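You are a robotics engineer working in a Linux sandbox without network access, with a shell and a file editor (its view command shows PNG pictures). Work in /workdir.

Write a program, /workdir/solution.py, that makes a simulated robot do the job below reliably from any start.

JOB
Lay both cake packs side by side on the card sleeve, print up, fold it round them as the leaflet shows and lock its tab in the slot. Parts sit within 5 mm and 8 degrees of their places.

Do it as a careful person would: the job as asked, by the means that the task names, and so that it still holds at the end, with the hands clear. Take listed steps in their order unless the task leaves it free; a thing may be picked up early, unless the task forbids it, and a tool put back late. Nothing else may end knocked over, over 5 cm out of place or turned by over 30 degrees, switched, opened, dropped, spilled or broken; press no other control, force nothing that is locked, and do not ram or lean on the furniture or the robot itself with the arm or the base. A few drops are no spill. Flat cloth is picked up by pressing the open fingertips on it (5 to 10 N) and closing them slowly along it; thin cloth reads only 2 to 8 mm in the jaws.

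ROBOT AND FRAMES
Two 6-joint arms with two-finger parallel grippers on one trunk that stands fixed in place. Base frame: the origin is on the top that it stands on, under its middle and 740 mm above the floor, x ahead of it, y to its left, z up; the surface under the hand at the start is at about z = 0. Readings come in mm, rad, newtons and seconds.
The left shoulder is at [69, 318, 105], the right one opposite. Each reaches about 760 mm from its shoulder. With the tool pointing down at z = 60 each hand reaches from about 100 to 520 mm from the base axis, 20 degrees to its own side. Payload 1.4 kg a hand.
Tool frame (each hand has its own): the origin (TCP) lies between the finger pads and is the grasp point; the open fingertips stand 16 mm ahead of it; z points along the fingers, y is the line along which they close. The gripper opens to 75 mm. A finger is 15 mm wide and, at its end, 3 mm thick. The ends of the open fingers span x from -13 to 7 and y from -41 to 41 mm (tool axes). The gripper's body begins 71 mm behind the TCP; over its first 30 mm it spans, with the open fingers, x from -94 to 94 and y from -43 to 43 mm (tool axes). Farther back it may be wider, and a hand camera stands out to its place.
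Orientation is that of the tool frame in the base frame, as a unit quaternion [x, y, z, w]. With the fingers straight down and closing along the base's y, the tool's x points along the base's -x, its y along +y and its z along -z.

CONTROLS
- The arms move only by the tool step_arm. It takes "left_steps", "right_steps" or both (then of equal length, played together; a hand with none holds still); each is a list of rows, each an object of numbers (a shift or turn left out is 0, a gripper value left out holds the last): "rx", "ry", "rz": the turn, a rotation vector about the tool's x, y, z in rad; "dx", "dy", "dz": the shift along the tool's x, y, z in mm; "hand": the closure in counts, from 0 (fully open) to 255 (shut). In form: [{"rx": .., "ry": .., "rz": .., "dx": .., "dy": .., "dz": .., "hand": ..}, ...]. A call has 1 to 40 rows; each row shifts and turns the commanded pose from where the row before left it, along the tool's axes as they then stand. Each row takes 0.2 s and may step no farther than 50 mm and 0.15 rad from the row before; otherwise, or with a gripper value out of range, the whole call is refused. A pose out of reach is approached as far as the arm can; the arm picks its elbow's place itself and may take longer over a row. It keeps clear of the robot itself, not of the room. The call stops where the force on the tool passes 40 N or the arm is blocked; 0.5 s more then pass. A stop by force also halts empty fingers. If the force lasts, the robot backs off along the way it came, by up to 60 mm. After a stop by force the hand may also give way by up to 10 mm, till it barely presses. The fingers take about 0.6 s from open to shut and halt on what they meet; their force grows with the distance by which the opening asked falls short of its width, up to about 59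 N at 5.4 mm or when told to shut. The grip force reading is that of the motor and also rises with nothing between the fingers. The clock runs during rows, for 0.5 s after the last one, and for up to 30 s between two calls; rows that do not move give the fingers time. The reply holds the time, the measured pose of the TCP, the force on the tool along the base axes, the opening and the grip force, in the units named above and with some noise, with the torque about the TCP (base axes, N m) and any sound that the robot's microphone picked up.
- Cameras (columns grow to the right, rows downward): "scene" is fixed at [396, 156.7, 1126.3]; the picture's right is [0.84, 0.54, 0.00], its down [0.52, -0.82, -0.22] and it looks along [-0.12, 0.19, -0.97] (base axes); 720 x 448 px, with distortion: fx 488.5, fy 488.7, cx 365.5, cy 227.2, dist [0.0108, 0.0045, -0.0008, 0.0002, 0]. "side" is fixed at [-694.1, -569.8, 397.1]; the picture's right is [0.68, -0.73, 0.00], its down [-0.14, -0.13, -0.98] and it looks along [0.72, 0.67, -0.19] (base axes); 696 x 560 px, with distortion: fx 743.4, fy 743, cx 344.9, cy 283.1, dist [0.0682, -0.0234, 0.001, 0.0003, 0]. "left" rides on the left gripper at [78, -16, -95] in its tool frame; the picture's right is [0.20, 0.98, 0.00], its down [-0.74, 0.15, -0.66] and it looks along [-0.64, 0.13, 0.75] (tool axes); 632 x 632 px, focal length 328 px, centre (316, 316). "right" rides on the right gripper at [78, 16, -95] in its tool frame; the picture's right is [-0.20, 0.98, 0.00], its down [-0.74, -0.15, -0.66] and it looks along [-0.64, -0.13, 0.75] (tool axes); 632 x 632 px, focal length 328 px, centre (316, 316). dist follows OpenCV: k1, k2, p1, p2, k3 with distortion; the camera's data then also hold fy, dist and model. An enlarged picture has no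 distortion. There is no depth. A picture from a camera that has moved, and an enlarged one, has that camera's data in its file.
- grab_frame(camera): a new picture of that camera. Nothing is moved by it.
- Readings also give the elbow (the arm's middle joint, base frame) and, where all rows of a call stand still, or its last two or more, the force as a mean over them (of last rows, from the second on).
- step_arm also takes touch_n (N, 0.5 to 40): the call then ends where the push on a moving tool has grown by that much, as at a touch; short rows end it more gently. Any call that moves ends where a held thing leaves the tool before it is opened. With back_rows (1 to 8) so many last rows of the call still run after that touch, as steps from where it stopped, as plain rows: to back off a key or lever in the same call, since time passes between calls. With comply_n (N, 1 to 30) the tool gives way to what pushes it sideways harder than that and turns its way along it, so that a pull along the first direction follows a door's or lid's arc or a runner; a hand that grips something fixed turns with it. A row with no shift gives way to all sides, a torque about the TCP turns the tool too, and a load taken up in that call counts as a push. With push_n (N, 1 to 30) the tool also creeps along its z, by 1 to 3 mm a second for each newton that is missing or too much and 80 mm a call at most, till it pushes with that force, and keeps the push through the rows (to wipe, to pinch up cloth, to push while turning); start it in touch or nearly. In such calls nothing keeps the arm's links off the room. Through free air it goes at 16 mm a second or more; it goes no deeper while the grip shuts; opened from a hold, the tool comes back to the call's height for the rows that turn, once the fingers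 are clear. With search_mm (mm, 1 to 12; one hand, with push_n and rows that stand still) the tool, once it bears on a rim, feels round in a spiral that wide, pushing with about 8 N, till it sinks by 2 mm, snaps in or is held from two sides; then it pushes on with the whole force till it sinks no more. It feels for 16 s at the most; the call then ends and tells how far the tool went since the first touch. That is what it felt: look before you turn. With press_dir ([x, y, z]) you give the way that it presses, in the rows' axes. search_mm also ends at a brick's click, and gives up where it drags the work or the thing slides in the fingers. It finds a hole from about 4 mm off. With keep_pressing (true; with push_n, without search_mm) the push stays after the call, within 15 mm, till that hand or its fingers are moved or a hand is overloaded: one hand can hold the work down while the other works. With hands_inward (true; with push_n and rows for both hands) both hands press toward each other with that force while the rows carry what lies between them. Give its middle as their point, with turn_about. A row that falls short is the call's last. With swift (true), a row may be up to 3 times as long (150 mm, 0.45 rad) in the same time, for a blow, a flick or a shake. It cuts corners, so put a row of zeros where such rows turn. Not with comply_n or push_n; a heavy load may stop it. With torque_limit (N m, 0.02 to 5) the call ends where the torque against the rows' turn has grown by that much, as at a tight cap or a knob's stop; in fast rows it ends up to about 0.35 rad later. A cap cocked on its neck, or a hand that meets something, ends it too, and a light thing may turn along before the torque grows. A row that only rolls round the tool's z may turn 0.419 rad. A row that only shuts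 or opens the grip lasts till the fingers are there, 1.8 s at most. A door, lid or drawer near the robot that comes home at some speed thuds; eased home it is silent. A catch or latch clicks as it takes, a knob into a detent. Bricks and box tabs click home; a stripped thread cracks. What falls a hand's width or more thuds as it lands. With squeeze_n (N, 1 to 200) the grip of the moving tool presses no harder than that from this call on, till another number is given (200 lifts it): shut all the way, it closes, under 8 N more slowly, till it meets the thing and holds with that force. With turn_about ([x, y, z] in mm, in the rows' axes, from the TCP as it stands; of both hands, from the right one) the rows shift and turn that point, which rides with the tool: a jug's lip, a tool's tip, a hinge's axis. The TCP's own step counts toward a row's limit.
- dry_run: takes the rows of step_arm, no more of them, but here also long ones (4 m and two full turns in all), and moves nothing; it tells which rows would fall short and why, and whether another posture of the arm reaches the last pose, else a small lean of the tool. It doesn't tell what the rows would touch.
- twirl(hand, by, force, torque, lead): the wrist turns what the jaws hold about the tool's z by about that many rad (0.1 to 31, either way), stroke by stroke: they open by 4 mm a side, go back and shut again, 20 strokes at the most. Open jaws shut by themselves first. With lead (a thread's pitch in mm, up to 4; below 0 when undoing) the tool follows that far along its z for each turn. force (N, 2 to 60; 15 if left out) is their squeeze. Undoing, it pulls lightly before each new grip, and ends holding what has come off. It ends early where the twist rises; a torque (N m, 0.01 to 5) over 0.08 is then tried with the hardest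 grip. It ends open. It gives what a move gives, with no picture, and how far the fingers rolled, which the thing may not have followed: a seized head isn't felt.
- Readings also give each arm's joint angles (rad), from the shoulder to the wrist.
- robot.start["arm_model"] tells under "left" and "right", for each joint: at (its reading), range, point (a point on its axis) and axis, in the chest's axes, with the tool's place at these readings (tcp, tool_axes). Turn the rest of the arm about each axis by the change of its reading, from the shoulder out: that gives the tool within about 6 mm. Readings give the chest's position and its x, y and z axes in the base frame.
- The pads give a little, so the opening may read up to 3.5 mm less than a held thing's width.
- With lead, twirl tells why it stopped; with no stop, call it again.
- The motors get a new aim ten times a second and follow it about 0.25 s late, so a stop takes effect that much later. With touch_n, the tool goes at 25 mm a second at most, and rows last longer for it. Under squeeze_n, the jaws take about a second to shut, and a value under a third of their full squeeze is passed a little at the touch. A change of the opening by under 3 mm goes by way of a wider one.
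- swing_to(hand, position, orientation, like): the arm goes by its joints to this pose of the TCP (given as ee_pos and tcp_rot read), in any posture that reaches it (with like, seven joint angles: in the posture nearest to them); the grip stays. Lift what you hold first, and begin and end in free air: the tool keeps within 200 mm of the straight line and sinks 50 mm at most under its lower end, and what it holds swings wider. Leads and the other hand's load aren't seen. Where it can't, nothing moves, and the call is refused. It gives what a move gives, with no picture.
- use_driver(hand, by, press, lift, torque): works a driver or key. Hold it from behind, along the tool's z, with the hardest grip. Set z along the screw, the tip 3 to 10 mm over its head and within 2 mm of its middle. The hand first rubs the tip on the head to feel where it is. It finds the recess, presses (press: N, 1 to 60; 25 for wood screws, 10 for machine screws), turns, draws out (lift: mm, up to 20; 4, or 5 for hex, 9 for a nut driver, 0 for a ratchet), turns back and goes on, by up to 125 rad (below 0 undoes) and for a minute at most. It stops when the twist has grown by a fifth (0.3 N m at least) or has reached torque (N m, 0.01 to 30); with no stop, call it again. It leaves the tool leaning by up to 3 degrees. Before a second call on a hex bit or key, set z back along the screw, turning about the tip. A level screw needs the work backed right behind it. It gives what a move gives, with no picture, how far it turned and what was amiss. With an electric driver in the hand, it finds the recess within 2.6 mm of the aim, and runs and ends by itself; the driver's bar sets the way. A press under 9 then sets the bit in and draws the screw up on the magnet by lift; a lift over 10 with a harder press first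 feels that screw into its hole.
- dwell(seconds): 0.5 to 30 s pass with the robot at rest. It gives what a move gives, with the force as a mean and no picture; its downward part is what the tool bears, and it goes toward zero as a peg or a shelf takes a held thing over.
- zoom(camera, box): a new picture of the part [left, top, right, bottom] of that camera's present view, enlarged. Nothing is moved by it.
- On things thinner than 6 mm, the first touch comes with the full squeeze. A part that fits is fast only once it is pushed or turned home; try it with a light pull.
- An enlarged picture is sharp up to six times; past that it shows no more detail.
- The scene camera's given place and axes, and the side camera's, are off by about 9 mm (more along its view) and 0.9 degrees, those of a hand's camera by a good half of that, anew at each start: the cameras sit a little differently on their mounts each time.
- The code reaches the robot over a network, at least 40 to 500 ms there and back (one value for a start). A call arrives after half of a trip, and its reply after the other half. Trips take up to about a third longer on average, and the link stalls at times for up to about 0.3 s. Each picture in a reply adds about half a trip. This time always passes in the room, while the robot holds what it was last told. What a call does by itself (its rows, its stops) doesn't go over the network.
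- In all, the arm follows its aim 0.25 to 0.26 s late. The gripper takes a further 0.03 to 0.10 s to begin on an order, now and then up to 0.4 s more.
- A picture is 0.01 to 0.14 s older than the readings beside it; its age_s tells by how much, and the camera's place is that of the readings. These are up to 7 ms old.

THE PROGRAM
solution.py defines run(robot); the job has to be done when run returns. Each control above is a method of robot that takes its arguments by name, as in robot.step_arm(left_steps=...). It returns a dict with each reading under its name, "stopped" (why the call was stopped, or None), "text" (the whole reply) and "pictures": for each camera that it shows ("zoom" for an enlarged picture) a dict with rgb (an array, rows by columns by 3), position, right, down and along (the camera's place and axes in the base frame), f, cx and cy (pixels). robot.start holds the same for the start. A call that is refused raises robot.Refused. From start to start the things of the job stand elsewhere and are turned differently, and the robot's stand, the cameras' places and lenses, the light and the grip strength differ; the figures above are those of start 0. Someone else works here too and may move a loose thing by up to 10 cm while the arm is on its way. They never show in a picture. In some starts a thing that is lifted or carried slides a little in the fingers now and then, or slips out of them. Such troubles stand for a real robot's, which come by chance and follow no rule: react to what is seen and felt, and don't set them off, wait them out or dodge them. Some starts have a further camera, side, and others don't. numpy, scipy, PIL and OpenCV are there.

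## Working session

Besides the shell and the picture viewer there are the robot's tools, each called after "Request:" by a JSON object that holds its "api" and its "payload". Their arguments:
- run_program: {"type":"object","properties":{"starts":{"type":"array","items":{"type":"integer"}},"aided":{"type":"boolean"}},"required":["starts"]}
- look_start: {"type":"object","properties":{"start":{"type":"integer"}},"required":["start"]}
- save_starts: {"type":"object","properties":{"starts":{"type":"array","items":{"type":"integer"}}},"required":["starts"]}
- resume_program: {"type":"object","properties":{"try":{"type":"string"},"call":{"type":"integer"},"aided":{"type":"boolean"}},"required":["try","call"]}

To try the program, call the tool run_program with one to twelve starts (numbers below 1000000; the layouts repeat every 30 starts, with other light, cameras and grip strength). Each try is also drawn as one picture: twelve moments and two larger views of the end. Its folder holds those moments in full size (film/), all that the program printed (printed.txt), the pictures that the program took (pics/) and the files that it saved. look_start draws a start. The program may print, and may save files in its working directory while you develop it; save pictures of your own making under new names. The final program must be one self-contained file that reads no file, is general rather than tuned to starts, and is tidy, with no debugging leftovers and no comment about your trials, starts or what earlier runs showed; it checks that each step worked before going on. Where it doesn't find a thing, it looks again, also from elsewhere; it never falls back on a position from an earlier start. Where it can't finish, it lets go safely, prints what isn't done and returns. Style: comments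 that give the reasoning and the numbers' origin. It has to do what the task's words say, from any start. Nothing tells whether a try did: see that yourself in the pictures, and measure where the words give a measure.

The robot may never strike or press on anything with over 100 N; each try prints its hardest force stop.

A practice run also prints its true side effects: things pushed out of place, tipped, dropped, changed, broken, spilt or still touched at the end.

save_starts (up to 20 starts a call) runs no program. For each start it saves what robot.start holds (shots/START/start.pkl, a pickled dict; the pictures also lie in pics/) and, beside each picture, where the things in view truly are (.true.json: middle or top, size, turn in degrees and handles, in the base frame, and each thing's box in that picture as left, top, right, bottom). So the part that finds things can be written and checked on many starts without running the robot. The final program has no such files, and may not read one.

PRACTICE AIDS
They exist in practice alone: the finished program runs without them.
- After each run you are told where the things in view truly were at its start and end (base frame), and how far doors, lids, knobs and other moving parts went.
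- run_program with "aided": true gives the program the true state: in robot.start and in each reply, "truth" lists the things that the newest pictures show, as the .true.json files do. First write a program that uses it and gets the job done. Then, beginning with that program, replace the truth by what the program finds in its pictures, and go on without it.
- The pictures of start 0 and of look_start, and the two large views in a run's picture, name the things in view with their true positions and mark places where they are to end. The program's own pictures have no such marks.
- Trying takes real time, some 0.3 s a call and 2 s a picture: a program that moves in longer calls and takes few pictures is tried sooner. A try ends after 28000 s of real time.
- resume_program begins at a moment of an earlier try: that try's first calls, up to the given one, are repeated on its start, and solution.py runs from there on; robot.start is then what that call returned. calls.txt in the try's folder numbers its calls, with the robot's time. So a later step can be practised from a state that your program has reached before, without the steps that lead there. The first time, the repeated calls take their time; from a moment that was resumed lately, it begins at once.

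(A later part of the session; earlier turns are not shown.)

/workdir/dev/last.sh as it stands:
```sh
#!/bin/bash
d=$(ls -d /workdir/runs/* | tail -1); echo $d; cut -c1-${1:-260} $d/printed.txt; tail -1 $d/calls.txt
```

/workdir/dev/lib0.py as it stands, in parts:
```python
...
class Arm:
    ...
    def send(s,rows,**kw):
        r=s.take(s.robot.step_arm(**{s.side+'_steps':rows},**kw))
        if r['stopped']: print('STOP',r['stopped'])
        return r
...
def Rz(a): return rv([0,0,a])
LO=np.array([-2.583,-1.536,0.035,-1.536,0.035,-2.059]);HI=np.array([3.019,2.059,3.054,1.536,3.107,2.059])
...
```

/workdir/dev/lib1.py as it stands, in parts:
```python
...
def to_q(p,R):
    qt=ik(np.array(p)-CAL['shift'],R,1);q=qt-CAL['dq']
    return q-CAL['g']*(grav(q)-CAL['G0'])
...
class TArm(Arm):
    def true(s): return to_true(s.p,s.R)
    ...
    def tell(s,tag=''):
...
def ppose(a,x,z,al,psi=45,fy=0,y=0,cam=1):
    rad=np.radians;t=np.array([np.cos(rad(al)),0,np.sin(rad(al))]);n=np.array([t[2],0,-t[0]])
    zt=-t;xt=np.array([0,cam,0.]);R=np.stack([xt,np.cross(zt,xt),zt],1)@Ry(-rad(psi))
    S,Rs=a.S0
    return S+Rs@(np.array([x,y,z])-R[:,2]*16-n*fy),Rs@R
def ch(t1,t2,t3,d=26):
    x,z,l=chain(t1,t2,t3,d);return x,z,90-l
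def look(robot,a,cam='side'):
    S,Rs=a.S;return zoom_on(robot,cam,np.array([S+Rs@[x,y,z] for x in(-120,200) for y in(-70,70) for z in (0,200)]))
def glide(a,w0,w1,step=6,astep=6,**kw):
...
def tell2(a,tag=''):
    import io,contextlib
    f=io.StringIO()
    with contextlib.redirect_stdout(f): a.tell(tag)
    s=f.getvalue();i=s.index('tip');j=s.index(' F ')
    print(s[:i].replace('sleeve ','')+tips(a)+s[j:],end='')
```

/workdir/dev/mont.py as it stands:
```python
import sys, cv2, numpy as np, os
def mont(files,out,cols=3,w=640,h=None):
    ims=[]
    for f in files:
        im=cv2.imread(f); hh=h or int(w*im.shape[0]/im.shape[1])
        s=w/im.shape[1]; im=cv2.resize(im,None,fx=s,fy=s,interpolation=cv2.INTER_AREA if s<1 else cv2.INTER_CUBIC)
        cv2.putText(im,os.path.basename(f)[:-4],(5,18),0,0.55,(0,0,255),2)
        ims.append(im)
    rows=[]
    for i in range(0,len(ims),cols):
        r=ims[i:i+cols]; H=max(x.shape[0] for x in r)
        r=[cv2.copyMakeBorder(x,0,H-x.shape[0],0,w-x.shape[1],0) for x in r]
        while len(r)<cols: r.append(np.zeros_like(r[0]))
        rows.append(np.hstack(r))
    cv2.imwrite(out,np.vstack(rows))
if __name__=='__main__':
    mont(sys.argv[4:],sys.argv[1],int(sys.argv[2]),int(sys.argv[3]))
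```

View /workdir/view/a.jpg

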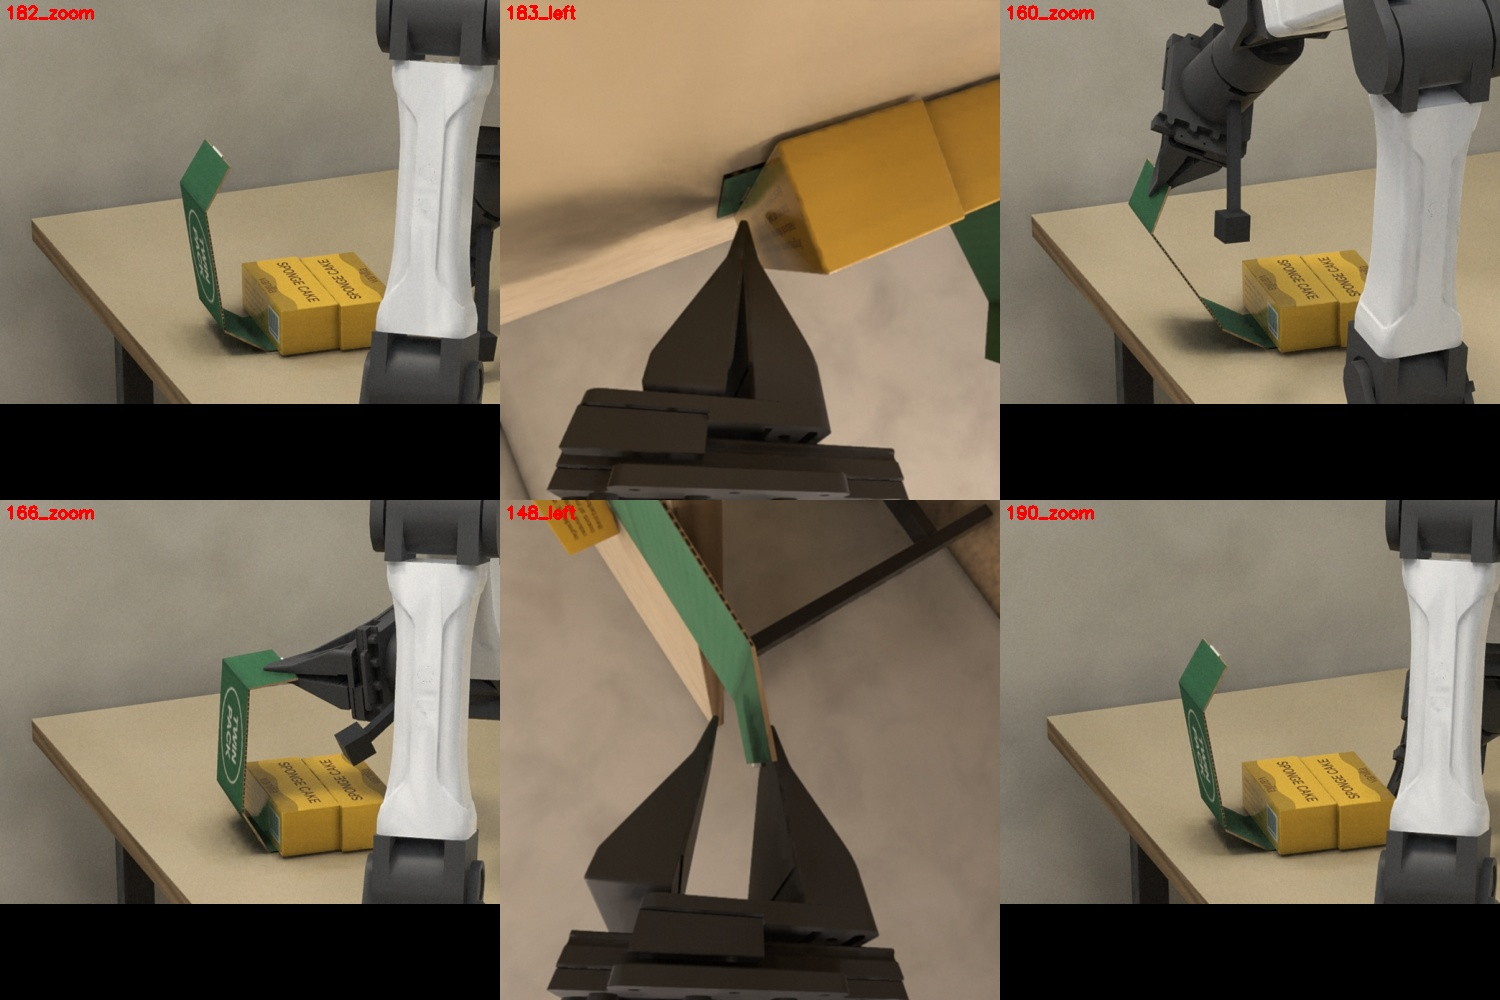

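```bash
cd /workdir; cat > dev/e16.py <<'EOF'
def top(t1,t2,s,off=1):
    a1,a2=np.radians([t1,t1+t2])
    return 60.5+43.6*np.cos(a1)+s*np.cos(a2)+off*np.sin(a2),1+43.6*np.sin(a1)+s*np.sin(a2)-off*np.cos(a2)
def run(robot):
    a=TArm(robot,'left');a.send([{}]);a.tell();a.S0=a.S
    w=(-100,38,120,0,45,1,0)
    for v in [(-80,120,100,0,45,1,0),(0,200,80,0,45,1,0),(150,200,70,0,45,1,0),(135,100,70,0,35,1,0)]:
        w=glide(a,w,v,step=20);tell2(a,'go')
    for t1,t2,al in [(32,50,70),(42,56,70),(52,62,75),(62,68,80),(72,74,85),(82,80,90),(90,85,90),(93,88,90)]:
        w=glide(a,w,(*top(t1,t2,70,2),al,0,30,1,0));tell2(a,(t1,t2))
    look(robot,a);robot.grab_frame(camera='left')
    x=w[0]
    w=glide(a,w,(x,38,90,0,30,1,0));tell2(a,'press')
    w=glide(a,w,(x,38,90,64,30,1,0));tell2(a,'open')
    for al,wd in [(100,64),(106,64),(112,60),(118,55),(124,50),(126,46),(128,42)]:
        w=glide(a,w,(x,38,al,wd,30,1,0),astep=3);tell2(a,(al,wd))
    robot.grab_frame(camera='left');look(robot,a)
    w=glide(a,w,(x,46,128,60,30,1,0));tell2(a,'rel')
    w=glide(a,w,(x-20,120,110,60,30,1,0));tell2(a,'off')
    look(robot,a)
EOF
cat dev/lib0.py dev/lib1.py dev/e16.py > solution.py
```

```text
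(no output)
```

Request:
{"api": "resume_program", "payload": {"try": "023_start29", "call": 152, "aided": true}}

```text
start 29: the program ran to its end; ended at 291 s after 30 calls; force stops 0; side effects: sleeve end is still touched; picture: runs/024_start29/film.png
truly, at the start (base frame, mm): card sleeve middle [228.0, 286.0, 1.0], turned -135.0 degrees; cake pack middle [390.0, 533.0, 20.0], turned 119.0 degrees; cake pack middle [517.0, 381.0, 20.0], turned 135.0 degrees; twin pack leaflet middle [391.0, 76.0, 133.0], turned -137.0 degrees; card sleeve side wall middle [170.0, 228.0, 1.0], turned to -0.0 degrees (shut 90.0, open 0.0)
truly, at the end (base frame, mm): card sleeve middle [373.0, 535.0, 1.0], turned 131.0 degrees; cake pack middle [354.0, 565.0, 22.0], turned -139.0 degrees; cake pack middle [383.0, 524.0, 22.0], turned 41.0 degrees; card sleeve tab wall middle [387.0, 519.0, 112.0], turned to 33.2 degrees (shut 90.0, open 0.0); card sleeve top panel middle [347.0, 565.0, 75.0], turned to 76.3 degrees (shut 90.0, open 0.0); card sleeve side wall middle [327.0, 588.0, 20.0], turned to 62.8 degrees (shut 90.0, open 0.0); twin pack leaflet middle [391.0, 76.0, 133.0], turned -137.0 degrees
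truly, parts that move: card sleeve side wall turns from 90 (shut) to 0 (open) degrees: -0 at the start, -0 to 87.1 on the way, 62.8 at the end; card sleeve tab wall turns from 90 (shut) to 0 (open) degrees: 73.3 at the start, 10 to 73.3 on the way, 33.2 at the end; card sleeve top panel turns from 90 (shut) to 0 (open) degrees: 34.3 at the start, 34.3 to 104.4 on the way, 76.3 at the end
 1.0] 131.0 t0 B[-8.3  0.4 57.4] A[-8.3  0.4 57.4] F [ 0.2 -0.2  0.2] top=100.1 tab=39.1 sid=72.0 P[32, -5, 22]90/0 P[-18, 0, 22]90/0 []
(93, 88) t 267.7 w 0.0 lag [-1.   0.4  5.3] [378.0, 527.0, 1.0] 131.0 t0 B[-10.7   0.3  50.4] A[-10.7   0.3  50.4] F [ 1.1 -0.4  1.5] top=103.0 tab=29.1 sid=74.5 P[32, -5, 22]90/0 P[-18, 0, 22]90/0 []
press t 270.7 w 0.0 lag [0.2 0.8 8.8] [378.0, 528.0, 1.0] 131.0 t0 B[-12.   -0.2  46.7] A[-12.   -0.2  46.7] F [0.7 0.6 3. ] top=104.4 tab=10.0 sid=75.1 P[30, -5, 22]90/0 P[-20, 0, 22]90/0 []
open t 272.9 w 64.8 lag [-2.2  6.9  8.1] [379.0, 528.0, 1.0] 131.0 t0 B[-69.1  -2.3  44.7] A[-4.4 -1.5 46.8] F [ 0.3 -1.   3.7] top=96.6 tab=23.5 sid=84.2 P[34, -5, 22]90/0 P[-16, 0, 22]90/1 []
(100, 64) t 274.6 w 64.8 lag [-1.3  5.9  8.2] [379.0, 528.0, 1.0] 131.0 t0 B[-69.7  -2.6  34.2] A[-6.1 -1.5 46.6] F [0.7 0.8 2.1] top=94.7 tab=26.9 sid=86.2 P[34, -5, 22]90/0 P[-16, 0, 22]90/1 []
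(106, 64) t 275.9 w 64.8 lag [-0.9  5.4  7.9] [379.0, 528.0, 1.0] 131.0 t0 B[-68.6  -2.8  27.3] A[-6.7 -1.5 46.5] F [1.5 0.2 1.9] top=94.4 tab=40.4 sid=86.5 P[34, -5, 22]90/0 P[-16, 0, 22]90/1 []
(112, 60) t 277.7 w 59.8 lag [0.  4.4 8.5] [379.0, 528.0, 1.0] 131.0 t0 B[-63.9  -2.8  23.6] A[-8.7 -1.7 46.5] F [0.7 1.  0.9] top=93.8 tab=54.1 sid=87.1 P[34, -5, 22]90/0 P[-16, 0, 22]90/0 []
(118, 55) t 278.9 w 54.7 lag [2.  2.7 8.4] [379.0, 528.0, 1.0] 131.0 t0 B[-59.5  -2.9  20.4] A[-11.2  -2.   46.1] F [0.4 0.7 1.5] top=94.5 tab=64.7 sid=86.4 P[34, -5, 22]90/0 P[-16, 0, 22]90/0 []
(124, 50) t 280.8 w 50.0 lag [ 4.7 -0.2  8. ] [379.0, 528.0, 1.0] 131.0 t0 B[-56.5  -3.2  18. ] A[-14.9  -2.3  45.7] F [-0.2 -0.5  1.2] top=98.2 tab=65.3 sid=82.5 P[35, -5, 22]90/0 P[-15, 0, 22]90/0 []
(126, 46) t 282.3 w 46.1 lag [ 4.4 -0.   8.4] [376.0, 532.0, 1.0] 131.0 t0 B[-57.4  -2.6  19.4] A[-19.7  -1.8  46. ] F [-1.   0.2  0.1] top=98.2 tab=64.4 sid=82.5 P[34, -5, 22]90/0 P[-16, 0, 22]90/0 []
(128, 42) t 284.0 w 42.1 lag [4.4 0.5 7.9] [373.0, 535.0, 1.0] 131.0 t0 B[-57.   -3.4  20. ] A[-23.5  -2.5  45.5] F [-0.   0.7  2.2] top=98.3 tab=62.8 sid=82.4 P[35, -5, 22]90/0 P[-15, 0, 22]90/0 []
rel t 286.4 w 60.1 lag [ 1.7 -0.1  2.2] [373.0, 535.0, 1.0] 131.0 t0 B[-69.6  -0.2  11.3] A[-22.2   0.3  48.3] F [ 1.9  2.2 -0.5] top=98.4 tab=54.3 sid=82.3 P[35, -5, 22]90/0 P[-15, 0, 22]90/0 []
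off t 289.9 w 60.1 lag [-0.4  0.9 -0.3] [373.0, 535.0, 1.0] 131.0 t0 B[-96.3   1.   98.9] A[-40.1   1.2 120. ] F [-1.9 -1.8  1.6] top=76.3 tab=33.2 sid=62.8 P[35, -5, 22]90/0 P[-15, 0, 22]90/0 []
```

```bash
cd /workdir; dev/last.sh | head -16; python3 dev/mont.py view/a.jpg 3 560 $(ls runs/024_start29/pics/*.png); cat runs/024_start29/calls.txt | tail -32
```

```text
/workdir/runs/024_start29
 t 245.5 w 0.0 lag [ 0.   0.1 -0.1] sleeve [378.0, 527.0, 1.0] 131.0 t0 tip [-99.8   2.   37.8] F [ 0.4 -0.3 -0.8] top=49.5 tab=39.3 sid=31.7 P[32, -5, 22]90/0 P[-18, 0, 22]90/0 []
go t 247.4 w 0.0 lag [-0.6 -1.3 -4.1] [378.0, 527.0, 1.0] 131.0 t0 B[-80.4   1.4 115.9] A[-80.4   1.4 115.9] F [ 0.2 -0.7 -0.1] top=49.5 tab=39.3 sid=31.7 P[32, -5, 22]90/0 P[-18, 0, 22]90/0 []
go t 249.6 w 0.0 lag [ 1.2 -1.9 -1.2] [378.0, 527.0, 1.0] 131.0 t0 B[ -1.9   0.5 198.7] A[ -1.9   0.5 198.7] F [-0.4 -0.7  0.7] top=49.5 tab=39.3 sid=31.7 P[32, -5, 22]90/0 P[-18, 0, 22]90/0 []
go t 252.1 w 0.0 lag [ 1.3 -1.7  1.5] [378.0, 527.0, 1.0] 131.0 t0 B[148.1   0.3 201. ] A[148.1   0.3 201. ] F [-1.2  0.8 -1.8] top=49.5 tab=39.3 sid=31.7 P[32, -5, 22]90/0 P[-18, 0, 22]90/0 []
go t 254.2 w 0.0 lag [ 1.2 -1.1  4.2] [378.0, 527.0, 1.0] 131.0 t0 B[133.5  -0.1 104. ] A[133.5  -0.1 104. ] F [0.5 0.1 0.4] top=49.5 tab=39.3 sid=31.7 P[32, -5, 22]90/0 P[-18, 0, 22]90/0 []
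(32, 50) t 256.0 w 0.0 lag [-0.2 -1.3  1.6] [378.0, 527.0, 1.0] 131.0 t0 B[108.4   1.   94.5] A[108.4   1.   94.5] F [ 0.2  1.1 -0.3] top=50.8 tab=39.2 sid=32.7 P[32, -5, 22]90/0 P[-18, 0, 22]90/0 []
(42, 56) t 257.9 w 0.0 lag [-0.   1.3  0.9] [378.0, 527.0, 1.0] 131.0 t0 B[ 86.2  -0.7 100.6] A[ 86.2  -0.7 100.6] F [ 1.9 -1.2  1.7] top=56.5 tab=39.2 sid=40.7 P[32, -5, 22]90/0 P[-18, 0, 22]90/0 []
(52, 62) t 259.8 w 0.0 lag [-0.5 -0.3  0.6] [378.0, 527.0, 1.0] 131.0 t0 B[ 60.8   0.6 100.7] A[ 60.8   0.6 100.7] F [ 0.4 -1.4  0.8] top=67.2 tab=39.2 sid=48.1 P[32, -5, 22]90/0 P[-18, 0, 22]90/0 []
(62, 68) t 261.6 w 0.0 lag [ 0.5 -0.1 -0.4] [378.0, 527.0, 1.0] 131.0 t0 B[37.3 -0.2 93.8] A[37.3 -0.2 93.8] F [-0.4 -0.3  0.5] top=79.6 tab=39.2 sid=53.4 P[32, -5, 22]90/0 P[-18, 0, 22]90/0 []
(72, 74) t 263.2 w 0.0 lag [-0.   0.9  0.8] [378.0, 527.0, 1.0] 131.0 t0 B[17.9 -0.6 83.9] A[17.9 -0.6 83.9] F [ 0.4 -1.4  1.9] top=86.8 tab=39.2 sid=61.2 P[32, -5, 22]90/0 P[-18, 0, 22]90/0 []
(82, 80) t 264.9 w 0.0 lag [0.2 0.9 5.3] [378.0, 527.0, 1.0] 131.0 t0 B[ 1.3 -0.7 73. ] A[ 1.3 -0.7 73. ] F [0.4 0.8 0.5] top=91.8 tab=39.2 sid=68.2 P[32, -5, 22]90/0 P[-18, 0, 22]90/0 []
(90, 85) t 266.4 w 0.0 lag [-0.8  0.2  4.7] [378.0, 527.0, 1.0] 131.0 t0 B[-8.3  0.4 57.4] A[-8.3  0.4 57.4] F [ 0.2 -0.2  0.2] top=100.1 tab=39.1 sid=72.0 P[32, -5, 22]90/0 P[-18, 0, 22]90/0 []
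(93, 88) t 267.7 w 0.0 lag [-1.   0.4  5.3] [378.0, 527.0, 1.0] 131.0 t0 B[-10.7   0.3  50.4] A[-10.7   0.3  50.4] F [ 1.1 -0.4  1.5] top=103.0 tab=29.1 sid=74.5 P[32, -5, 22]90/0 P[-18, 0, 22]90/0 []
press t 270.7 w 0.0 lag [0.2 0.8 8.8] [378.0, 528.0, 1.0] 131.0 t0 B[-12.   -0.2  46.7] A[-12.   -0.2  46.7] F [0.7 0.6 3. ] top=104.4 tab=10.0 sid=75.1 P[30, -5, 22]90/0 P[-20, 0, 22]90/0 []
open t 272.9 w 64.8 lag [-2.2  6.9  8.1] [379.0, 528.0, 1.0] 131.0 t0 B[-69.1  -2.3  44.7] A[-4.4 -1.5 46.8] F [ 0.3 -1.   3.7] top=96.6 tab=23.5 sid=84.2 P[34, -5, 22]90/0 P[-16, 0, 22]90/1 []
151 240.9 s grab_frame
152 244.4 s step_arm
153 245.5 s step_arm
154 247.4 s step_arm
155 249.6 s step_arm
156 252.1 s step_arm
157 254.2 s step_arm
158 256.0 s step_arm
159 257.9 s step_arm
160 259.8 s step_arm
161 261.6 s step_arm
162 263.2 s step_arm
163 264.9 s step_arm
164 266.4 s step_arm
165 267.7 s step_arm
166 268.1 s grab_frame
167 268.6 s zoom
168 269.3 s grab_frame
169 270.7 s step_arm
170 272.9 s step_arm
171 274.6 s step_arm
172 275.9 s step_arm
173 277.7 s step_arm
174 278.9 s step_arm
175 280.8 s step_arm
176 282.3 s step_arm
177 284.0 s step_arm
178 284.4 s grab_frame
179 284.9 s zoom
180 286.4 s step_arm
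181 289.9 s step_arm
182 290.2 s zoom
```

View /workdir/view/a.jpg

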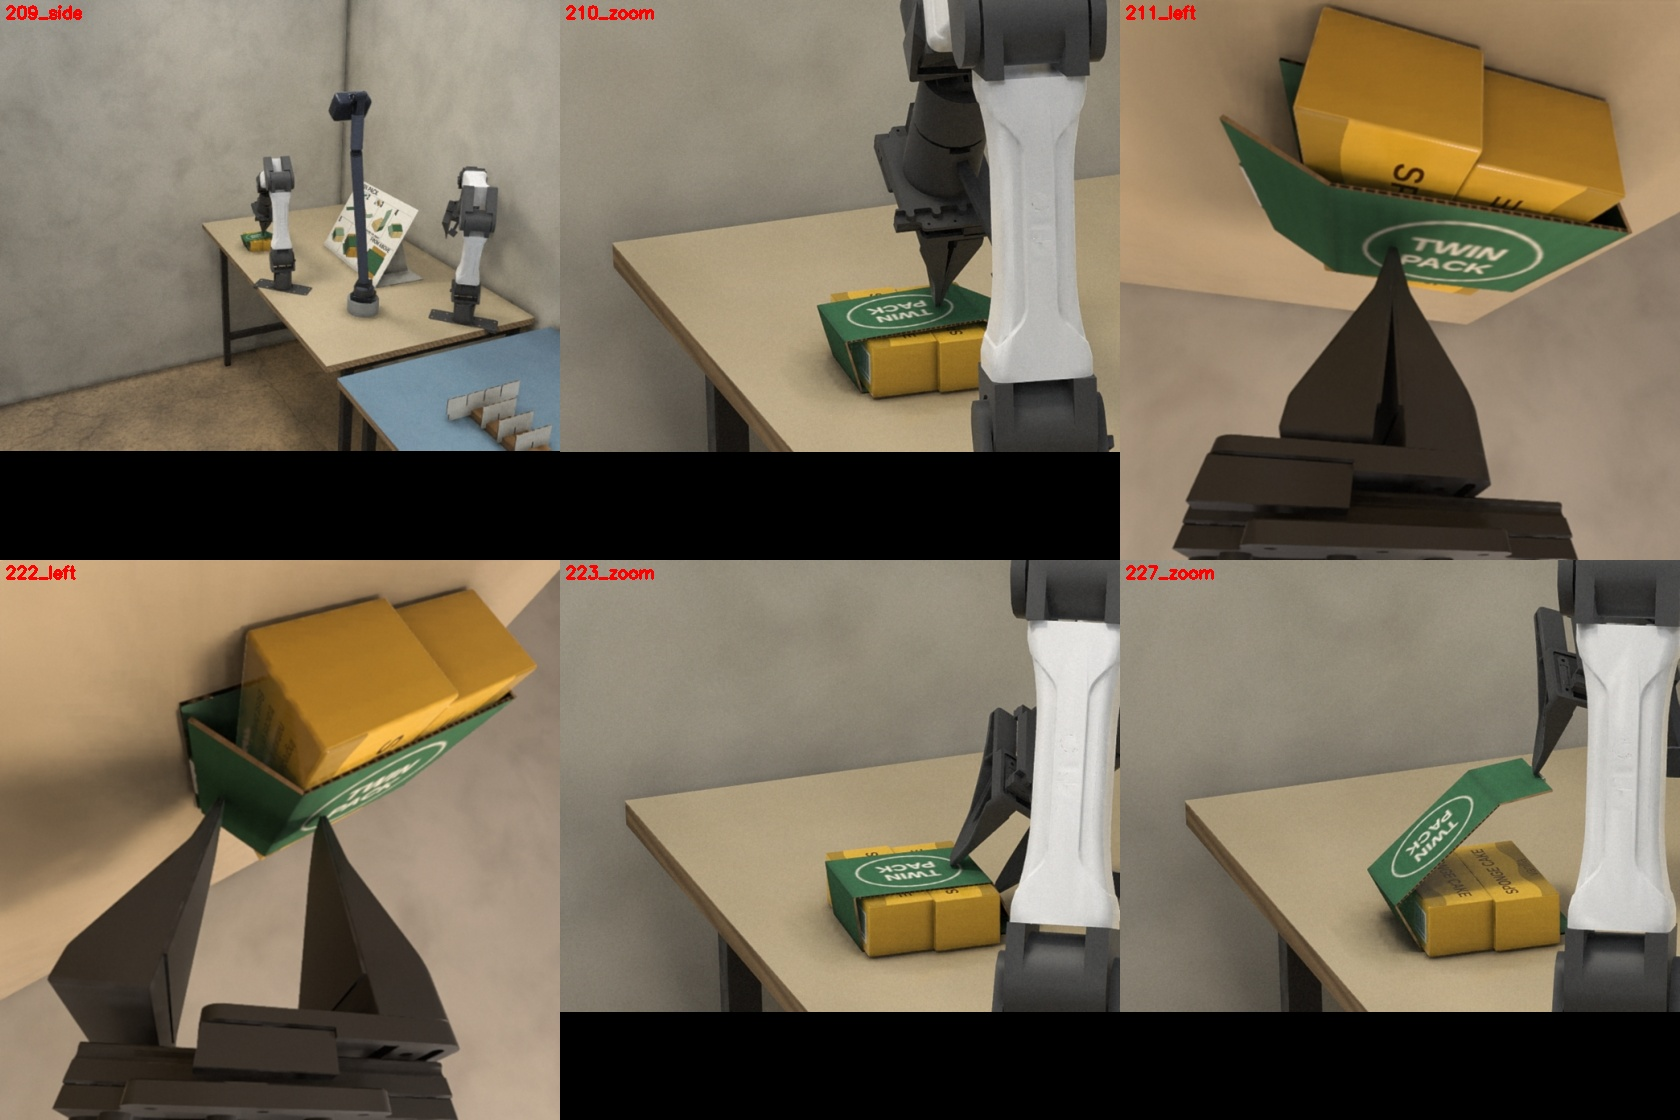

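```bash
cd /workdir; cat > dev/lib2.py <<'EOF'
def top(t1,t2,s,off=1):
    a1,a2=np.radians([t1,t1+t2])
    return 60.5+43.6*np.cos(a1)+s*np.cos(a2)+off*np.sin(a2),1+43.6*np.sin(a1)+s*np.sin(a2)-off*np.cos(a2)
def AB(A,B,psi=30,y=0):
    d=np.array(A,float)-B
    return (A[0],A[1],90+np.degrees(np.arctan2(d[1],d[0])),np.hypot(*d),psi,1,y)
def tipsAB(a):
    p,R=a.true();S,Rs=a.S;o=sorted([Rs.T@(p+R@[0,s*a.w/2,16]-S) for s in(-1,1)],key=lambda v:v[0]+0.3*v[2])
    return o[1],o[0]
EOF
cat > dev/e17.py <<'EOF'
def run(robot):
    a=TArm(robot,'left');a.send([{}]);a.tell();a.S0=a.S;tell2(a)
    A,B=tipsAB(a);w=AB(A[::2],B[::2],y=A[1])
    for ph in (55,62,69,76,83,90,96):
        r=np.radians(ph);B=(-45-26*np.cos(r)-np.sin(r),48-26*np.sin(r)+np.cos(r)+2.5)
        w=glide(a,w,AB((-8,51),B),astep=3);tell2(a,ph)
    robot.grab_frame(camera='left')
    for dz in (3,6,9,12,15):
        w=glide(a,w,AB((-8,51-dz),(B[0],B[1]-dz*0.5)),astep=3);tell2(a,dz)
    robot.grab_frame(camera='left')
    w=glide(a,w,(-8,52,w[2]-10,65,30,1,0));tell2(a,'rel')
    w=glide(a,w,(-28,120,110,65,30,1,0));tell2(a,'off')
    look(robot,a)
EOF
cat dev/lib0.py dev/lib1.py dev/lib2.py dev/e17.py > solution.py
```

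```text
(no output)
```

Request:
{"api": "resume_program", "payload": {"try": "024_start29", "call": 173, "aided": true}}

```text
start 29: the program ran to its end; ended at 304 s after 19 calls; force stops 0; side effects: sleeve end is still touched; picture: runs/025_start29/film.png
truly, at the start (base frame, mm): card sleeve middle [228.0, 286.0, 1.0], turned -135.0 degrees; cake pack middle [390.0, 533.0, 20.0], turned 119.0 degrees; cake pack middle [517.0, 381.0, 20.0], turned 135.0 degrees; twin pack leaflet middle [391.0, 76.0, 133.0], turned -137.0 degrees; card sleeve side wall middle [170.0, 228.0, 1.0], turned to -0.0 degrees (shut 90.0, open 0.0)
truly, at the end (base frame, mm): card sleeve middle [373.0, 537.0, 1.0], turned 130.0 degrees; cake pack middle [355.0, 567.0, 22.0], turned -140.0 degrees; cake pack middle [383.0, 525.0, 22.0], turned 40.0 degrees; card sleeve tab wall middle [391.0, 516.0, 107.0], turned to 32.9 degrees (shut 90.0, open 0.0); card sleeve top panel middle [350.0, 565.0, 73.0], turned to 77.8 degrees (shut 90.0, open 0.0); card sleeve side wall middle [328.0, 591.0, 21.0], turned to 64.8 degrees (shut 90.0, open 0.0); twin pack leaflet middle [391.0, 76.0, 133.0], turned -137.0 degrees
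truly, parts that move: card sleeve side wall turns from 90 (shut) to 0 (open) degrees: -0 at the start, -0 to 87.1 on the way, 64.8 at the end; card sleeve top panel turns from 90 (shut) to 0 (open) degrees: 49.5 at the start, 49.5 to 104.4 on the way, 77.8 at the end; card sleeve tab wall turns from 90 (shut) to 0 (open) degrees: 39.3 at the start, 10 to 65.3 on the way, 32.9 at the end
 -4.3] [379.0, 528.0, 1.0] 131.0 t0 B[-62.2   3.   24.3] A[-11.8   2.5  46.5] F [ 0.5  1.6 -0.2] top=97.3 tab=51.1 sid=83.5 P[34, -5, 22]90/0 P[-16, 0, 22]90/0 []
69 t 283.5 w 53.3 lag [ 1.7 -5.5 -4.1] [379.0, 528.0, 1.0] 131.0 t0 B[-61.    3.4  23.1] A[-13.2   2.6  46.6] F [ 1.6  2.1 -0.3] top=98.1 tab=54.0 sid=82.6 P[34, -5, 22]90/0 P[-16, 0, 22]90/0 []
76 t 285.1 w 51.1 lag [ 1.6 -5.4 -4.1] [376.0, 532.0, 1.0] 131.0 t0 B[-62.9   3.8  22. ] A[-18.1   3.   46.6] F [ 0.2  1.4 -0.1] top=98.4 tab=51.1 sid=82.3 P[35, -5, 22]90/0 P[-16, 0, 22]90/0 []
83 t 286.6 w 48.6 lag [ 2.  -5.3 -4.4] [376.0, 533.0, 1.0] 130.0 t0 B[-60.6   3.   21. ] A[-19.1   3.   46.3] F [0.8 0.9 0.5] top=98.4 tab=55.0 sid=82.3 P[35, -5, 22]90/0 P[-15, 1, 22]90/0 []
90 t 288.2 w 46.4 lag [ 1.8 -5.  -3.9] [375.0, 534.0, 1.0] 130.0 t0 B[-58.7   2.8  21. ] A[-20.1   2.7  46.7] F [0.2 0.4 1.6] top=98.3 tab=59.8 sid=82.4 P[34, -5, 22]90/0 P[-16, 0, 22]90/0 []
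96 t 289.8 w 44.3 lag [ 1.7 -4.4 -5.1] [374.0, 535.0, 1.0] 130.0 t0 B[-56.9   2.6  19.8] A[-20.9   2.4  45.7] F [-0.5 -0.3  1.1] top=98.2 tab=65.3 sid=82.5 P[34, -5, 22]90/0 P[-16, 0, 22]90/0 []
3 t 291.9 w 43.6 lag [ 1.9 -3.9 -2.9] [374.0, 535.0, 1.0] 130.0 t0 B[-55.9   1.7  20.2] A[-20.4   1.7  45.6] F [-0.7 -0.1  2.6] top=98.1 tab=64.8 sid=82.6 P[35, -5, 22]90/0 P[-16, 0, 22]90/0 []
6 t 293.0 w 43.6 lag [ 1.5 -4.  -0.6] [374.0, 535.0, 1.0] 130.0 t0 B[-55.8   1.8  20.7] A[-19.8   1.8  45.4] F [-1.6 -0.6  2.4] top=98.2 tab=63.4 sid=82.6 P[35, -5, 22]90/0 P[-16, 0, 22]90/0 []
9 t 294.6 w 42.1 lag [ 0.8 -3.   2.5] [374.0, 535.0, 1.0] 130.0 t0 B[-54.4   1.4  22.5] A[-18.9   1.6  45.2] F [-1.  -0.7  3.8] top=98.3 tab=63.4 sid=82.5 P[35, -5, 22]90/0 P[-15, -1, 22]90/0 []
12 t 296.1 w 41.4 lag [ 0.7 -2.1  4.7] [374.0, 536.0, 1.0] 130.0 t0 B[-54.1   1.4  23.1] A[-18.8   1.8  44.7] F [-0.8  1.3  4.3] top=98.3 tab=64.0 sid=82.5 P[34, -5, 22]90/0 P[-16, 0, 22]90/0 []
15 t 297.2 w 41.4 lag [ 0.6 -2.6  7.5] [374.0, 536.0, 1.0] 130.0 t0 B[-54.7   1.6  24.1] A[-18.7   1.9  44.5] F [-2.  -0.7  6.2] top=98.4 tab=61.4 sid=82.4 P[34, -5, 22]90/0 P[-16, 0, 22]90/0 []
rel t 299.2 w 64.4 lag [ 0.1 -2.6 -5.6] [373.0, 537.0, 1.0] 130.0 t0 B[-81.7   2.3  25.9] A[-20.9   2.5  46.9] F [-0.2 -1.9  0.9] top=94.3 tab=33.3 sid=86.6 P[35, -5, 22]90/0 P[-16, 0, 22]90/0 []
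off t 302.5 w 64.4 lag [ 0.4 -2.3 -7.6] [373.0, 537.0, 1.0] 130.0 t0 B[-102.     2.1   90.8] A[-41.2   1.8 112.2] F [ 1.1  1.4 -0.3] top=77.8 tab=32.9 sid=64.8 P[35, -5, 22]90/0 P[-16, 0, 22]90/0 []
```

```bash
cd /workdir; dev/last.sh; python3 dev/mont.py view/a.jpg 2 660 $(ls $(ls -d runs/* | tail -1)/pics/*.png)
```

```text
/workdir/runs/025_start29
 t 278.7 w 59.8 lag [ 0.  -0.1  0. ] sleeve [379.0, 528.0, 1.0] 131.0 t0 tip [-36.4  -2.3  34.9] F [0.4 0.  0.7] top=93.8 tab=54.0 sid=87.1 P[34, -5, 22]90/0 P[-16, 0, 22]90/0 []
 t 278.7 w 59.8 lag [ 0.  -0.1  0. ] [379.0, 528.0, 1.0] 131.0 t0 B[-64.   -2.8  23.4] A[-8.8 -1.7 46.3] F [0.4 0.  0.7] top=93.8 tab=54.0 sid=87.1 P[34, -5, 22]90/0 P[-16, 0, 22]90/0 []
55 t 280.3 w 57.2 lag [ 0.6 -4.2 -4.7] [379.0, 528.0, 1.0] 131.0 t0 B[-64.5   3.1  25.4] A[-11.3   2.5  46.5] F [0.6 0.7 1.2] top=97.1 tab=43.7 sid=83.7 P[34, -5, 22]90/0 P[-16, 0, 22]90/0 []
62 t 281.8 w 55.1 lag [ 0.8 -4.3 -4.3] [379.0, 528.0, 1.0] 131.0 t0 B[-62.2   3.   24.3] A[-11.8   2.5  46.5] F [ 0.5  1.6 -0.2] top=97.3 tab=51.1 sid=83.5 P[34, -5, 22]90/0 P[-16, 0, 22]90/0 []
69 t 283.5 w 53.3 lag [ 1.7 -5.5 -4.1] [379.0, 528.0, 1.0] 131.0 t0 B[-61.    3.4  23.1] A[-13.2   2.6  46.6] F [ 1.6  2.1 -0.3] top=98.1 tab=54.0 sid=82.6 P[34, -5, 22]90/0 P[-16, 0, 22]90/0 []
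76 t 285.1 w 51.1 lag [ 1.6 -5.4 -4.1] [376.0, 532.0, 1.0] 131.0 t0 B[-62.9   3.8  22. ] A[-18.1   3.   46.6] F [ 0.2  1.4 -0.1] top=98.4 tab=51.1 sid=82.3 P[35, -5, 22]90/0 P[-16, 0, 22]90/0 []
83 t 286.6 w 48.6 lag [ 2.  -5.3 -4.4] [376.0, 533.0, 1.0] 130.0 t0 B[-60.6   3.   21. ] A[-19.1   3.   46.3] F [0.8 0.9 0.5] top=98.4 tab=55.0 sid=82.3 P[35, -5, 22]90/0 P[-15, 1, 22]90/0 []
90 t 288.2 w 46.4 lag [ 1.8 -5.  -3.9] [375.0, 534.0, 1.0] 130.0 t0 B[-58.7   2.8  21. ] A[-20.1   2.7  46.7] F [0.2 0.4 1.6] top=98.3 tab=59.8 sid=82.4 P[34, -5, 22]90/0 P[-16, 0, 22]90/0 []
96 t 289.8 w 44.3 lag [ 1.7 -4.4 -5.1] [374.0, 535.0, 1.0] 130.0 t0 B[-56.9   2.6  19.8] A[-20.9   2.4  45.7] F [-0.5 -0.3  1.1] top=98.2 tab=65.3 sid=82.5 P[34, -5, 22]90/0 P[-16, 0, 22]90/0 []
3 t 291.9 w 43.6 lag [ 1.9 -3.9 -2.9] [374.0, 535.0, 1.0] 130.0 t0 B[-55.9   1.7  20.2] A[-20.4   1.7  45.6] F [-0.7 -0.1  2.6] top=98.1 tab=64.8 sid=82.6 P[35, -5, 22]90/0 P[-16, 0, 22]90/0 []
6 t 293.0 w 43.6 lag [ 1.5 -4.  -0.6] [374.0, 535.0, 1.0] 130.0 t0 B[-55.8   1.8  20.7] A[-19.8   1.8  45.4] F [-1.6 -0.6  2.4] top=98.2 tab=63.4 sid=82.6 P[35, -5, 22]90/0 P[-16, 0, 22]90/0 []
9 t 294.6 w 42.1 lag [ 0.8 -3.   2.5] [374.0, 535.0, 1.0] 130.0 t0 B[-54.4   1.4  22.5] A[-18.9   1.6  45.2] F [-1.  -0.7  3.8] top=98.3 tab=63.4 sid=82.5 P[35, -5, 22]90/0 P[-15, -1, 22]90/0 []
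12 t 296.1 w 41.4 lag [ 0.7 -2.1  4.7] [374.0, 536.0, 1.0] 130.0 t0 B[-54.1   1.4  23.1] A[-18.8   1.8  44.7] F [-0.8  1.3  4.3] top=98.3 tab=64.0 sid=82.5 P[34, -5, 22]90/0 P[-16, 0, 22]90/0 []
15 t 297.2 w 41.4 lag [ 0.6 -2.6  7.5] [374.0, 536.0, 1.0] 130.0 t0 B[-54.7   1.6  24.1] A[-18.7   1.9  44.5] F [-2.  -0.7  6.2] top=98.4 tab=61.4 sid=82.4 P[34, -5, 22]90/0 P[-16, 0, 22]90/0 []
rel t 299.2 w 64.4 lag [ 0.1 -2.6 -5.6] [373.0, 537.0, 1.0] 130.0 t0 B[-81.7   2.3  25.9] A[-20.9   2.5  46.9] F [-0.2 -1.9  0.9] top=94.3 tab=33.3 sid=86.6 P[35, -5, 22]90/0 P[-16, 0, 22]90/0 []
off t 302.5 w 64.4 lag [ 0.4 -2.3 -7.6] [373.0, 537.0, 1.0] 130.0 t0 B[-102.     2.1   90.8] A[-41.2   1.8 112.2] F [ 1.1  1.4 -0.3] top=77.8 tab=32.9 sid=64.8 P[35, -5, 22]90/0 P[-16, 0, 22]90/0 []
192 303.4 s zoom
```

```bash
cd /workdir; cat > dev/t.py <<'EOF'
exec(open('dev/lib0.py').read());exec(open('dev/lib1.py').read());exec(open('dev/lib2.py').read())
class A: pass
a=A();a.S0=(np.array([380,515,0.]),Rz(np.radians(131)))
for t in [(1,1,40),(5,5,70),(6,6,100),(6,6,130),(6,6,145),(6,6,155),(10,10,90),(30,25,70),(50,35,60),(70,45,45),(80,50,35),(88,60,20)]:
    p,R=ppose(a,*ch(*t,24));q=to_q(p,R);print(t,np.round(ch(*t,24)),q,round(min((q-LO).min(),(HI-q).min()),2),'cam',a.S0[1].T@(p+R@[78,-16,-105]-a.S0[0]))
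EOF
python3 dev/t.py
cat > dev/e18.py <<'EOF'
def run(robot):
    a=TArm(robot,'left');a.send([{}]);a.tell();a.S0=a.S
    w=(*ch(1,1,40,24),0,45,1,0)
    for t in [(5,5,70),(6,6,100),(6,6,115),(6,6,130),(6,6,143),0,(10,10,100),(30,25,75),(50,35,60),(60,40,55),(70,45,45),(78,50,35),(85,55,25)]:
        if t==0: look(robot,a);robot.grab_frame(camera='left');continue
        w=glide(a,w,(*ch(*t,24),0,45,1,0));tell2(a,t)
    look(robot,a)
    for t in [(65,45,50),(42,30,62)]:
        w=glide(a,w,(*ch(*t,24),0,45,1,0));tell2(a,t)
    w=glide(a,w,(*w[:3],30,45,0,0));tell2(a,'open')
    w=glide(a,w,(*ch(42,30,62,70),30,45,0,0));tell2(a,'off')
    look(robot,a)
EOF
cat dev/lib0.py dev/lib1.py dev/lib2.py dev/e18.py > solution.py
```

```text
(1, 1, 40) [229.  22.  42.] [-1.56  0.62  1.65  0.65  0.57 -0.41] 0.54 cam [240.65 140.71  53.79]
(5, 5, 70) [213.  47.  80.] [-1.35  0.15  2.06  0.22  1.09 -0.38] 1.0 cam [202.9  140.71  79.72]
(6, 6, 100) [199.  50. 112.] [-1.07 -0.06  2.36 -0.13  1.64 -0.5 ] 0.7 cam [173.21 140.71  72.23]
(6, 6, 130) [190.  43. 142.] [-0.8   0.04  2.6  -0.67  2.15 -0.77] 0.45 cam [155.7  140.71  48.67]
(6, 6, 145) [186.  37. 157.] [-0.7   0.26  2.68 -1.13  2.35 -1.01] 0.38 cam [152.09 140.71  34.31]
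(6, 6, 155) [185.  33. 167.] [-0.67  0.48  2.69 -1.51  2.44 -1.22] 0.02 cam [151.81 140.71  24.43]
(10, 10, 90) [196.  68. 110.] [-1.07 -0.09  2.3  -0.02  1.62 -0.48] 0.75 cam [170.25 140.71  90.79]
(30, 25, 70) [146. 130. 125.] [-0.76 -0.23  2.25  0.11  2.02 -0.48] 0.8 cam [115.26 140.71 145.76]
(50, 35, 60) [ 78. 155. 145.] [-0.37 -0.15  2.24  0.07  2.54 -0.51] 0.57 cam [ 44.1  140.71 158.99]
(70, 45, 45) [  8. 147. 160.] [-0.1   0.08  2.17  0.06  2.9  -0.48] 0.21 cam [-26.36 140.71 142.43]
(80, 50, 35) [-24. 132. 165.] [-0.01  0.22  2.1   0.13  3.01 -0.38] 0.1 cam [-57.34 140.71 124.45]
(88, 60, 20) [-52. 106. 168.] [ 0.05  0.4   1.98  0.34  3.07 -0.16] 0.03 cam [-85.18 140.71  96.88]
```

Request:
{"api": "resume_program", "payload": {"try": "022_start29", "call": 117, "aided": true}}

```text
start 29: the program ran to its end; ended at 236 s after 22 calls; force stops 0; side effects: none; picture: runs/026_start29/film.png
truly, at the start (base frame, mm): card sleeve middle [228.0, 286.0, 1.0], turned -135.0 degrees; cake pack middle [390.0, 533.0, 20.0], turned 119.0 degrees; cake pack middle [517.0, 381.0, 20.0], turned 135.0 degrees; twin pack leaflet middle [391.0, 76.0, 133.0], turned -137.0 degrees; card sleeve side wall middle [170.0, 228.0, 1.0], turned to -0.0 degrees (shut 90.0, open 0.0)
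truly, at the end (base frame, mm): card sleeve middle [386.0, 511.0, 1.0], turned 130.0 degrees; cake pack middle [371.0, 535.0, 22.0], turned -140.0 degrees; cake pack middle [400.0, 494.0, 22.0], turned 40.0 degrees; card sleeve tab wall middle [305.0, 605.0, 142.0], turned to 66.3 degrees (shut 90.0, open 0.0); card sleeve top panel middle [311.0, 599.0, 78.0], turned to 25.8 degrees (shut 90.0, open 0.0); card sleeve side wall middle [336.0, 569.0, 15.0], turned to 39.8 degrees (shut 90.0, open 0.0); twin pack leaflet middle [391.0, 76.0, 133.0], turned -137.0 degrees
truly, parts that move: card sleeve side wall turns from 90 (shut) to 0 (open) degrees: -0 at the start, -0 to 86.1 on the way, 39.8 at the end; card sleeve tab wall turns from 90 (shut) to 0 (open) degrees: 19.1 at the start, 19.1 to 138.5 on the way, 66.3 at the end; card sleeve top panel turns from 90 (shut) to 0 (open) degrees: -0.1 at the start, -0.1 to 55.3 on the way, 25.8 at the end
3.9] F [-0.4  0.1  0.4] top=7.2 tab=127.3 sid=7.1 P[28, -4, 22]90/1 P[-22, 0, 22]90/1 []
(6, 6, 143) t 203.9 w 1.1 lag [0.3 0.5 2.3] [379.0, 520.0, 2.0] 130.0 t1 B[181.9   4.9  39.6] A[182.3   4.9  40.6] F [0.5 0.4 0.8] top=8.1 tab=138.5 sid=8.3 P[28, -5, 23]90/1 P[-22, 0, 23]90/1 []
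(10, 10, 100) t 207.7 w 1.1 lag [-1.9 -0.6  1.5] [378.0, 517.0, 1.0] 131.0 t0 B[189.5   1.5  67. ] A[190.4   1.5  67.6] F [-0.6 -1.2 -0.4] top=9.0 tab=100.6 sid=11.2 P[29, -5, 22]90/0 P[-22, 1, 22]90/0 []
(30, 25, 75) t 211.3 w 1.1 lag [-0.7 -1.1 -1.5] [383.0, 512.0, 1.0] 131.0 t0 B[147.4   1.6 126.8] A[148.3   1.6 127.6] F [ 0.9 -0.1 -0.5] top=12.2 tab=81.3 sid=36.3 P[28, -6, 22]90/0 P[-22, 1, 22]90/0 []
(50, 35, 60) t 214.6 w 1.1 lag [-4.3  0.3  2. ] [384.0, 511.0, 1.0] 131.0 t0 B[ 86.5   3.2 156.4] A[ 87.1   3.2 157.3] F [1.  1.  0.7] top=11.7 tab=71.6 sid=62.2 P[28, -4, 22]90/0 P[-23, 0, 22]90/0 []
(60, 40, 55) t 216.9 w 1.1 lag [-4.1 -0.4  5.1] [385.0, 510.0, 1.0] 131.0 t0 B[ 51.3   3.1 159.4] A[ 51.7   3.1 160.4] F [0.6 0.3 1.2] top=12.4 tab=68.9 sid=75.0 P[29, -5, 22]90/0 P[-21, 0, 22]90/0 []
(70, 45, 45) t 218.9 w 1.1 lag [-5.  -1.2  8.8] [385.0, 510.0, 1.0] 131.0 t1 B[ 16.8   3.9 156.2] A[ 17.1   3.9 157.2] F [ 0.8 -0.   1.7] top=14.7 tab=60.9 sid=86.1 P[28, -4, 22]90/1 P[-22, 1, 22]90/1 []
(78, 50, 35) t 220.8 w 1.1 lag [-4.5 -1.2  6.6] [385.0, 510.0, 1.0] 131.0 t0 B[-10.6   3.6 141.6] A[-10.3   3.6 142.6] F [0.3 0.4 1. ] top=40.9 tab=45.2 sid=78.6 P[28, -4, 22]90/0 P[-22, 1, 22]90/0 []
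(85, 55, 25) t 222.8 w 1.1 lag [-2.8 -0.2  4.1] [386.0, 511.0, 1.0] 131.0 t0 B[-32.4   3.6 123.2] A[-32.1   3.5 124.3] F [1.8 1.1 0.9] top=55.3 tab=31.6 sid=79.3 P[28, -4, 22]90/0 P[-22, 1, 22]90/0 []
(65, 45, 50) t 226.7 w 1.1 lag [-0.2 -1.7  1.2] [386.0, 511.0, 1.0] 131.0 t0 B[ 25.3   2.2 150.4] A[ 25.6   2.2 151.4] F [-0.2 -0.6 -0.4] top=42.0 tab=54.8 sid=64.2 P[29, -5, 22]90/0 P[-21, 0, 22]90/0 []
(42, 30, 62) t 230.6 w 1.1 lag [ 0.3 -1.4 -0.5] [386.0, 511.0, 1.0] 130.0 t0 B[114.6   4.3 148.2] A[115.4   4.3 149. ] F [ 0.1 -0.5 -0.1] top=25.9 tab=66.3 sid=42.2 P[28, -4, 22]90/0 P[-22, 0, 22]90/0 []
open t 232.2 w 30.2 lag [ 0.1 -1.9  0.2] [386.0, 511.0, 1.0] 130.0 t0 B[103.9   4.8 138.8] A[125.5   5.1 159.8] F [-0.3 -1.1 -0.2] top=25.8 tab=66.3 sid=39.8 P[28, -4, 22]90/0 P[-22, 0, 22]90/0 []
off t 234.8 w 30.2 lag [-0.1 -1.   2.5] [386.0, 511.0, 1.0] 130.0 t0 B[ 72.6   3.8 174.2] A[ 94.3   4.2 195.1] F [0.1 1.  0. ] top=25.8 tab=66.3 sid=39.8 P[28, -4, 22]90/0 P[-22, 0, 22]90/0 []
```

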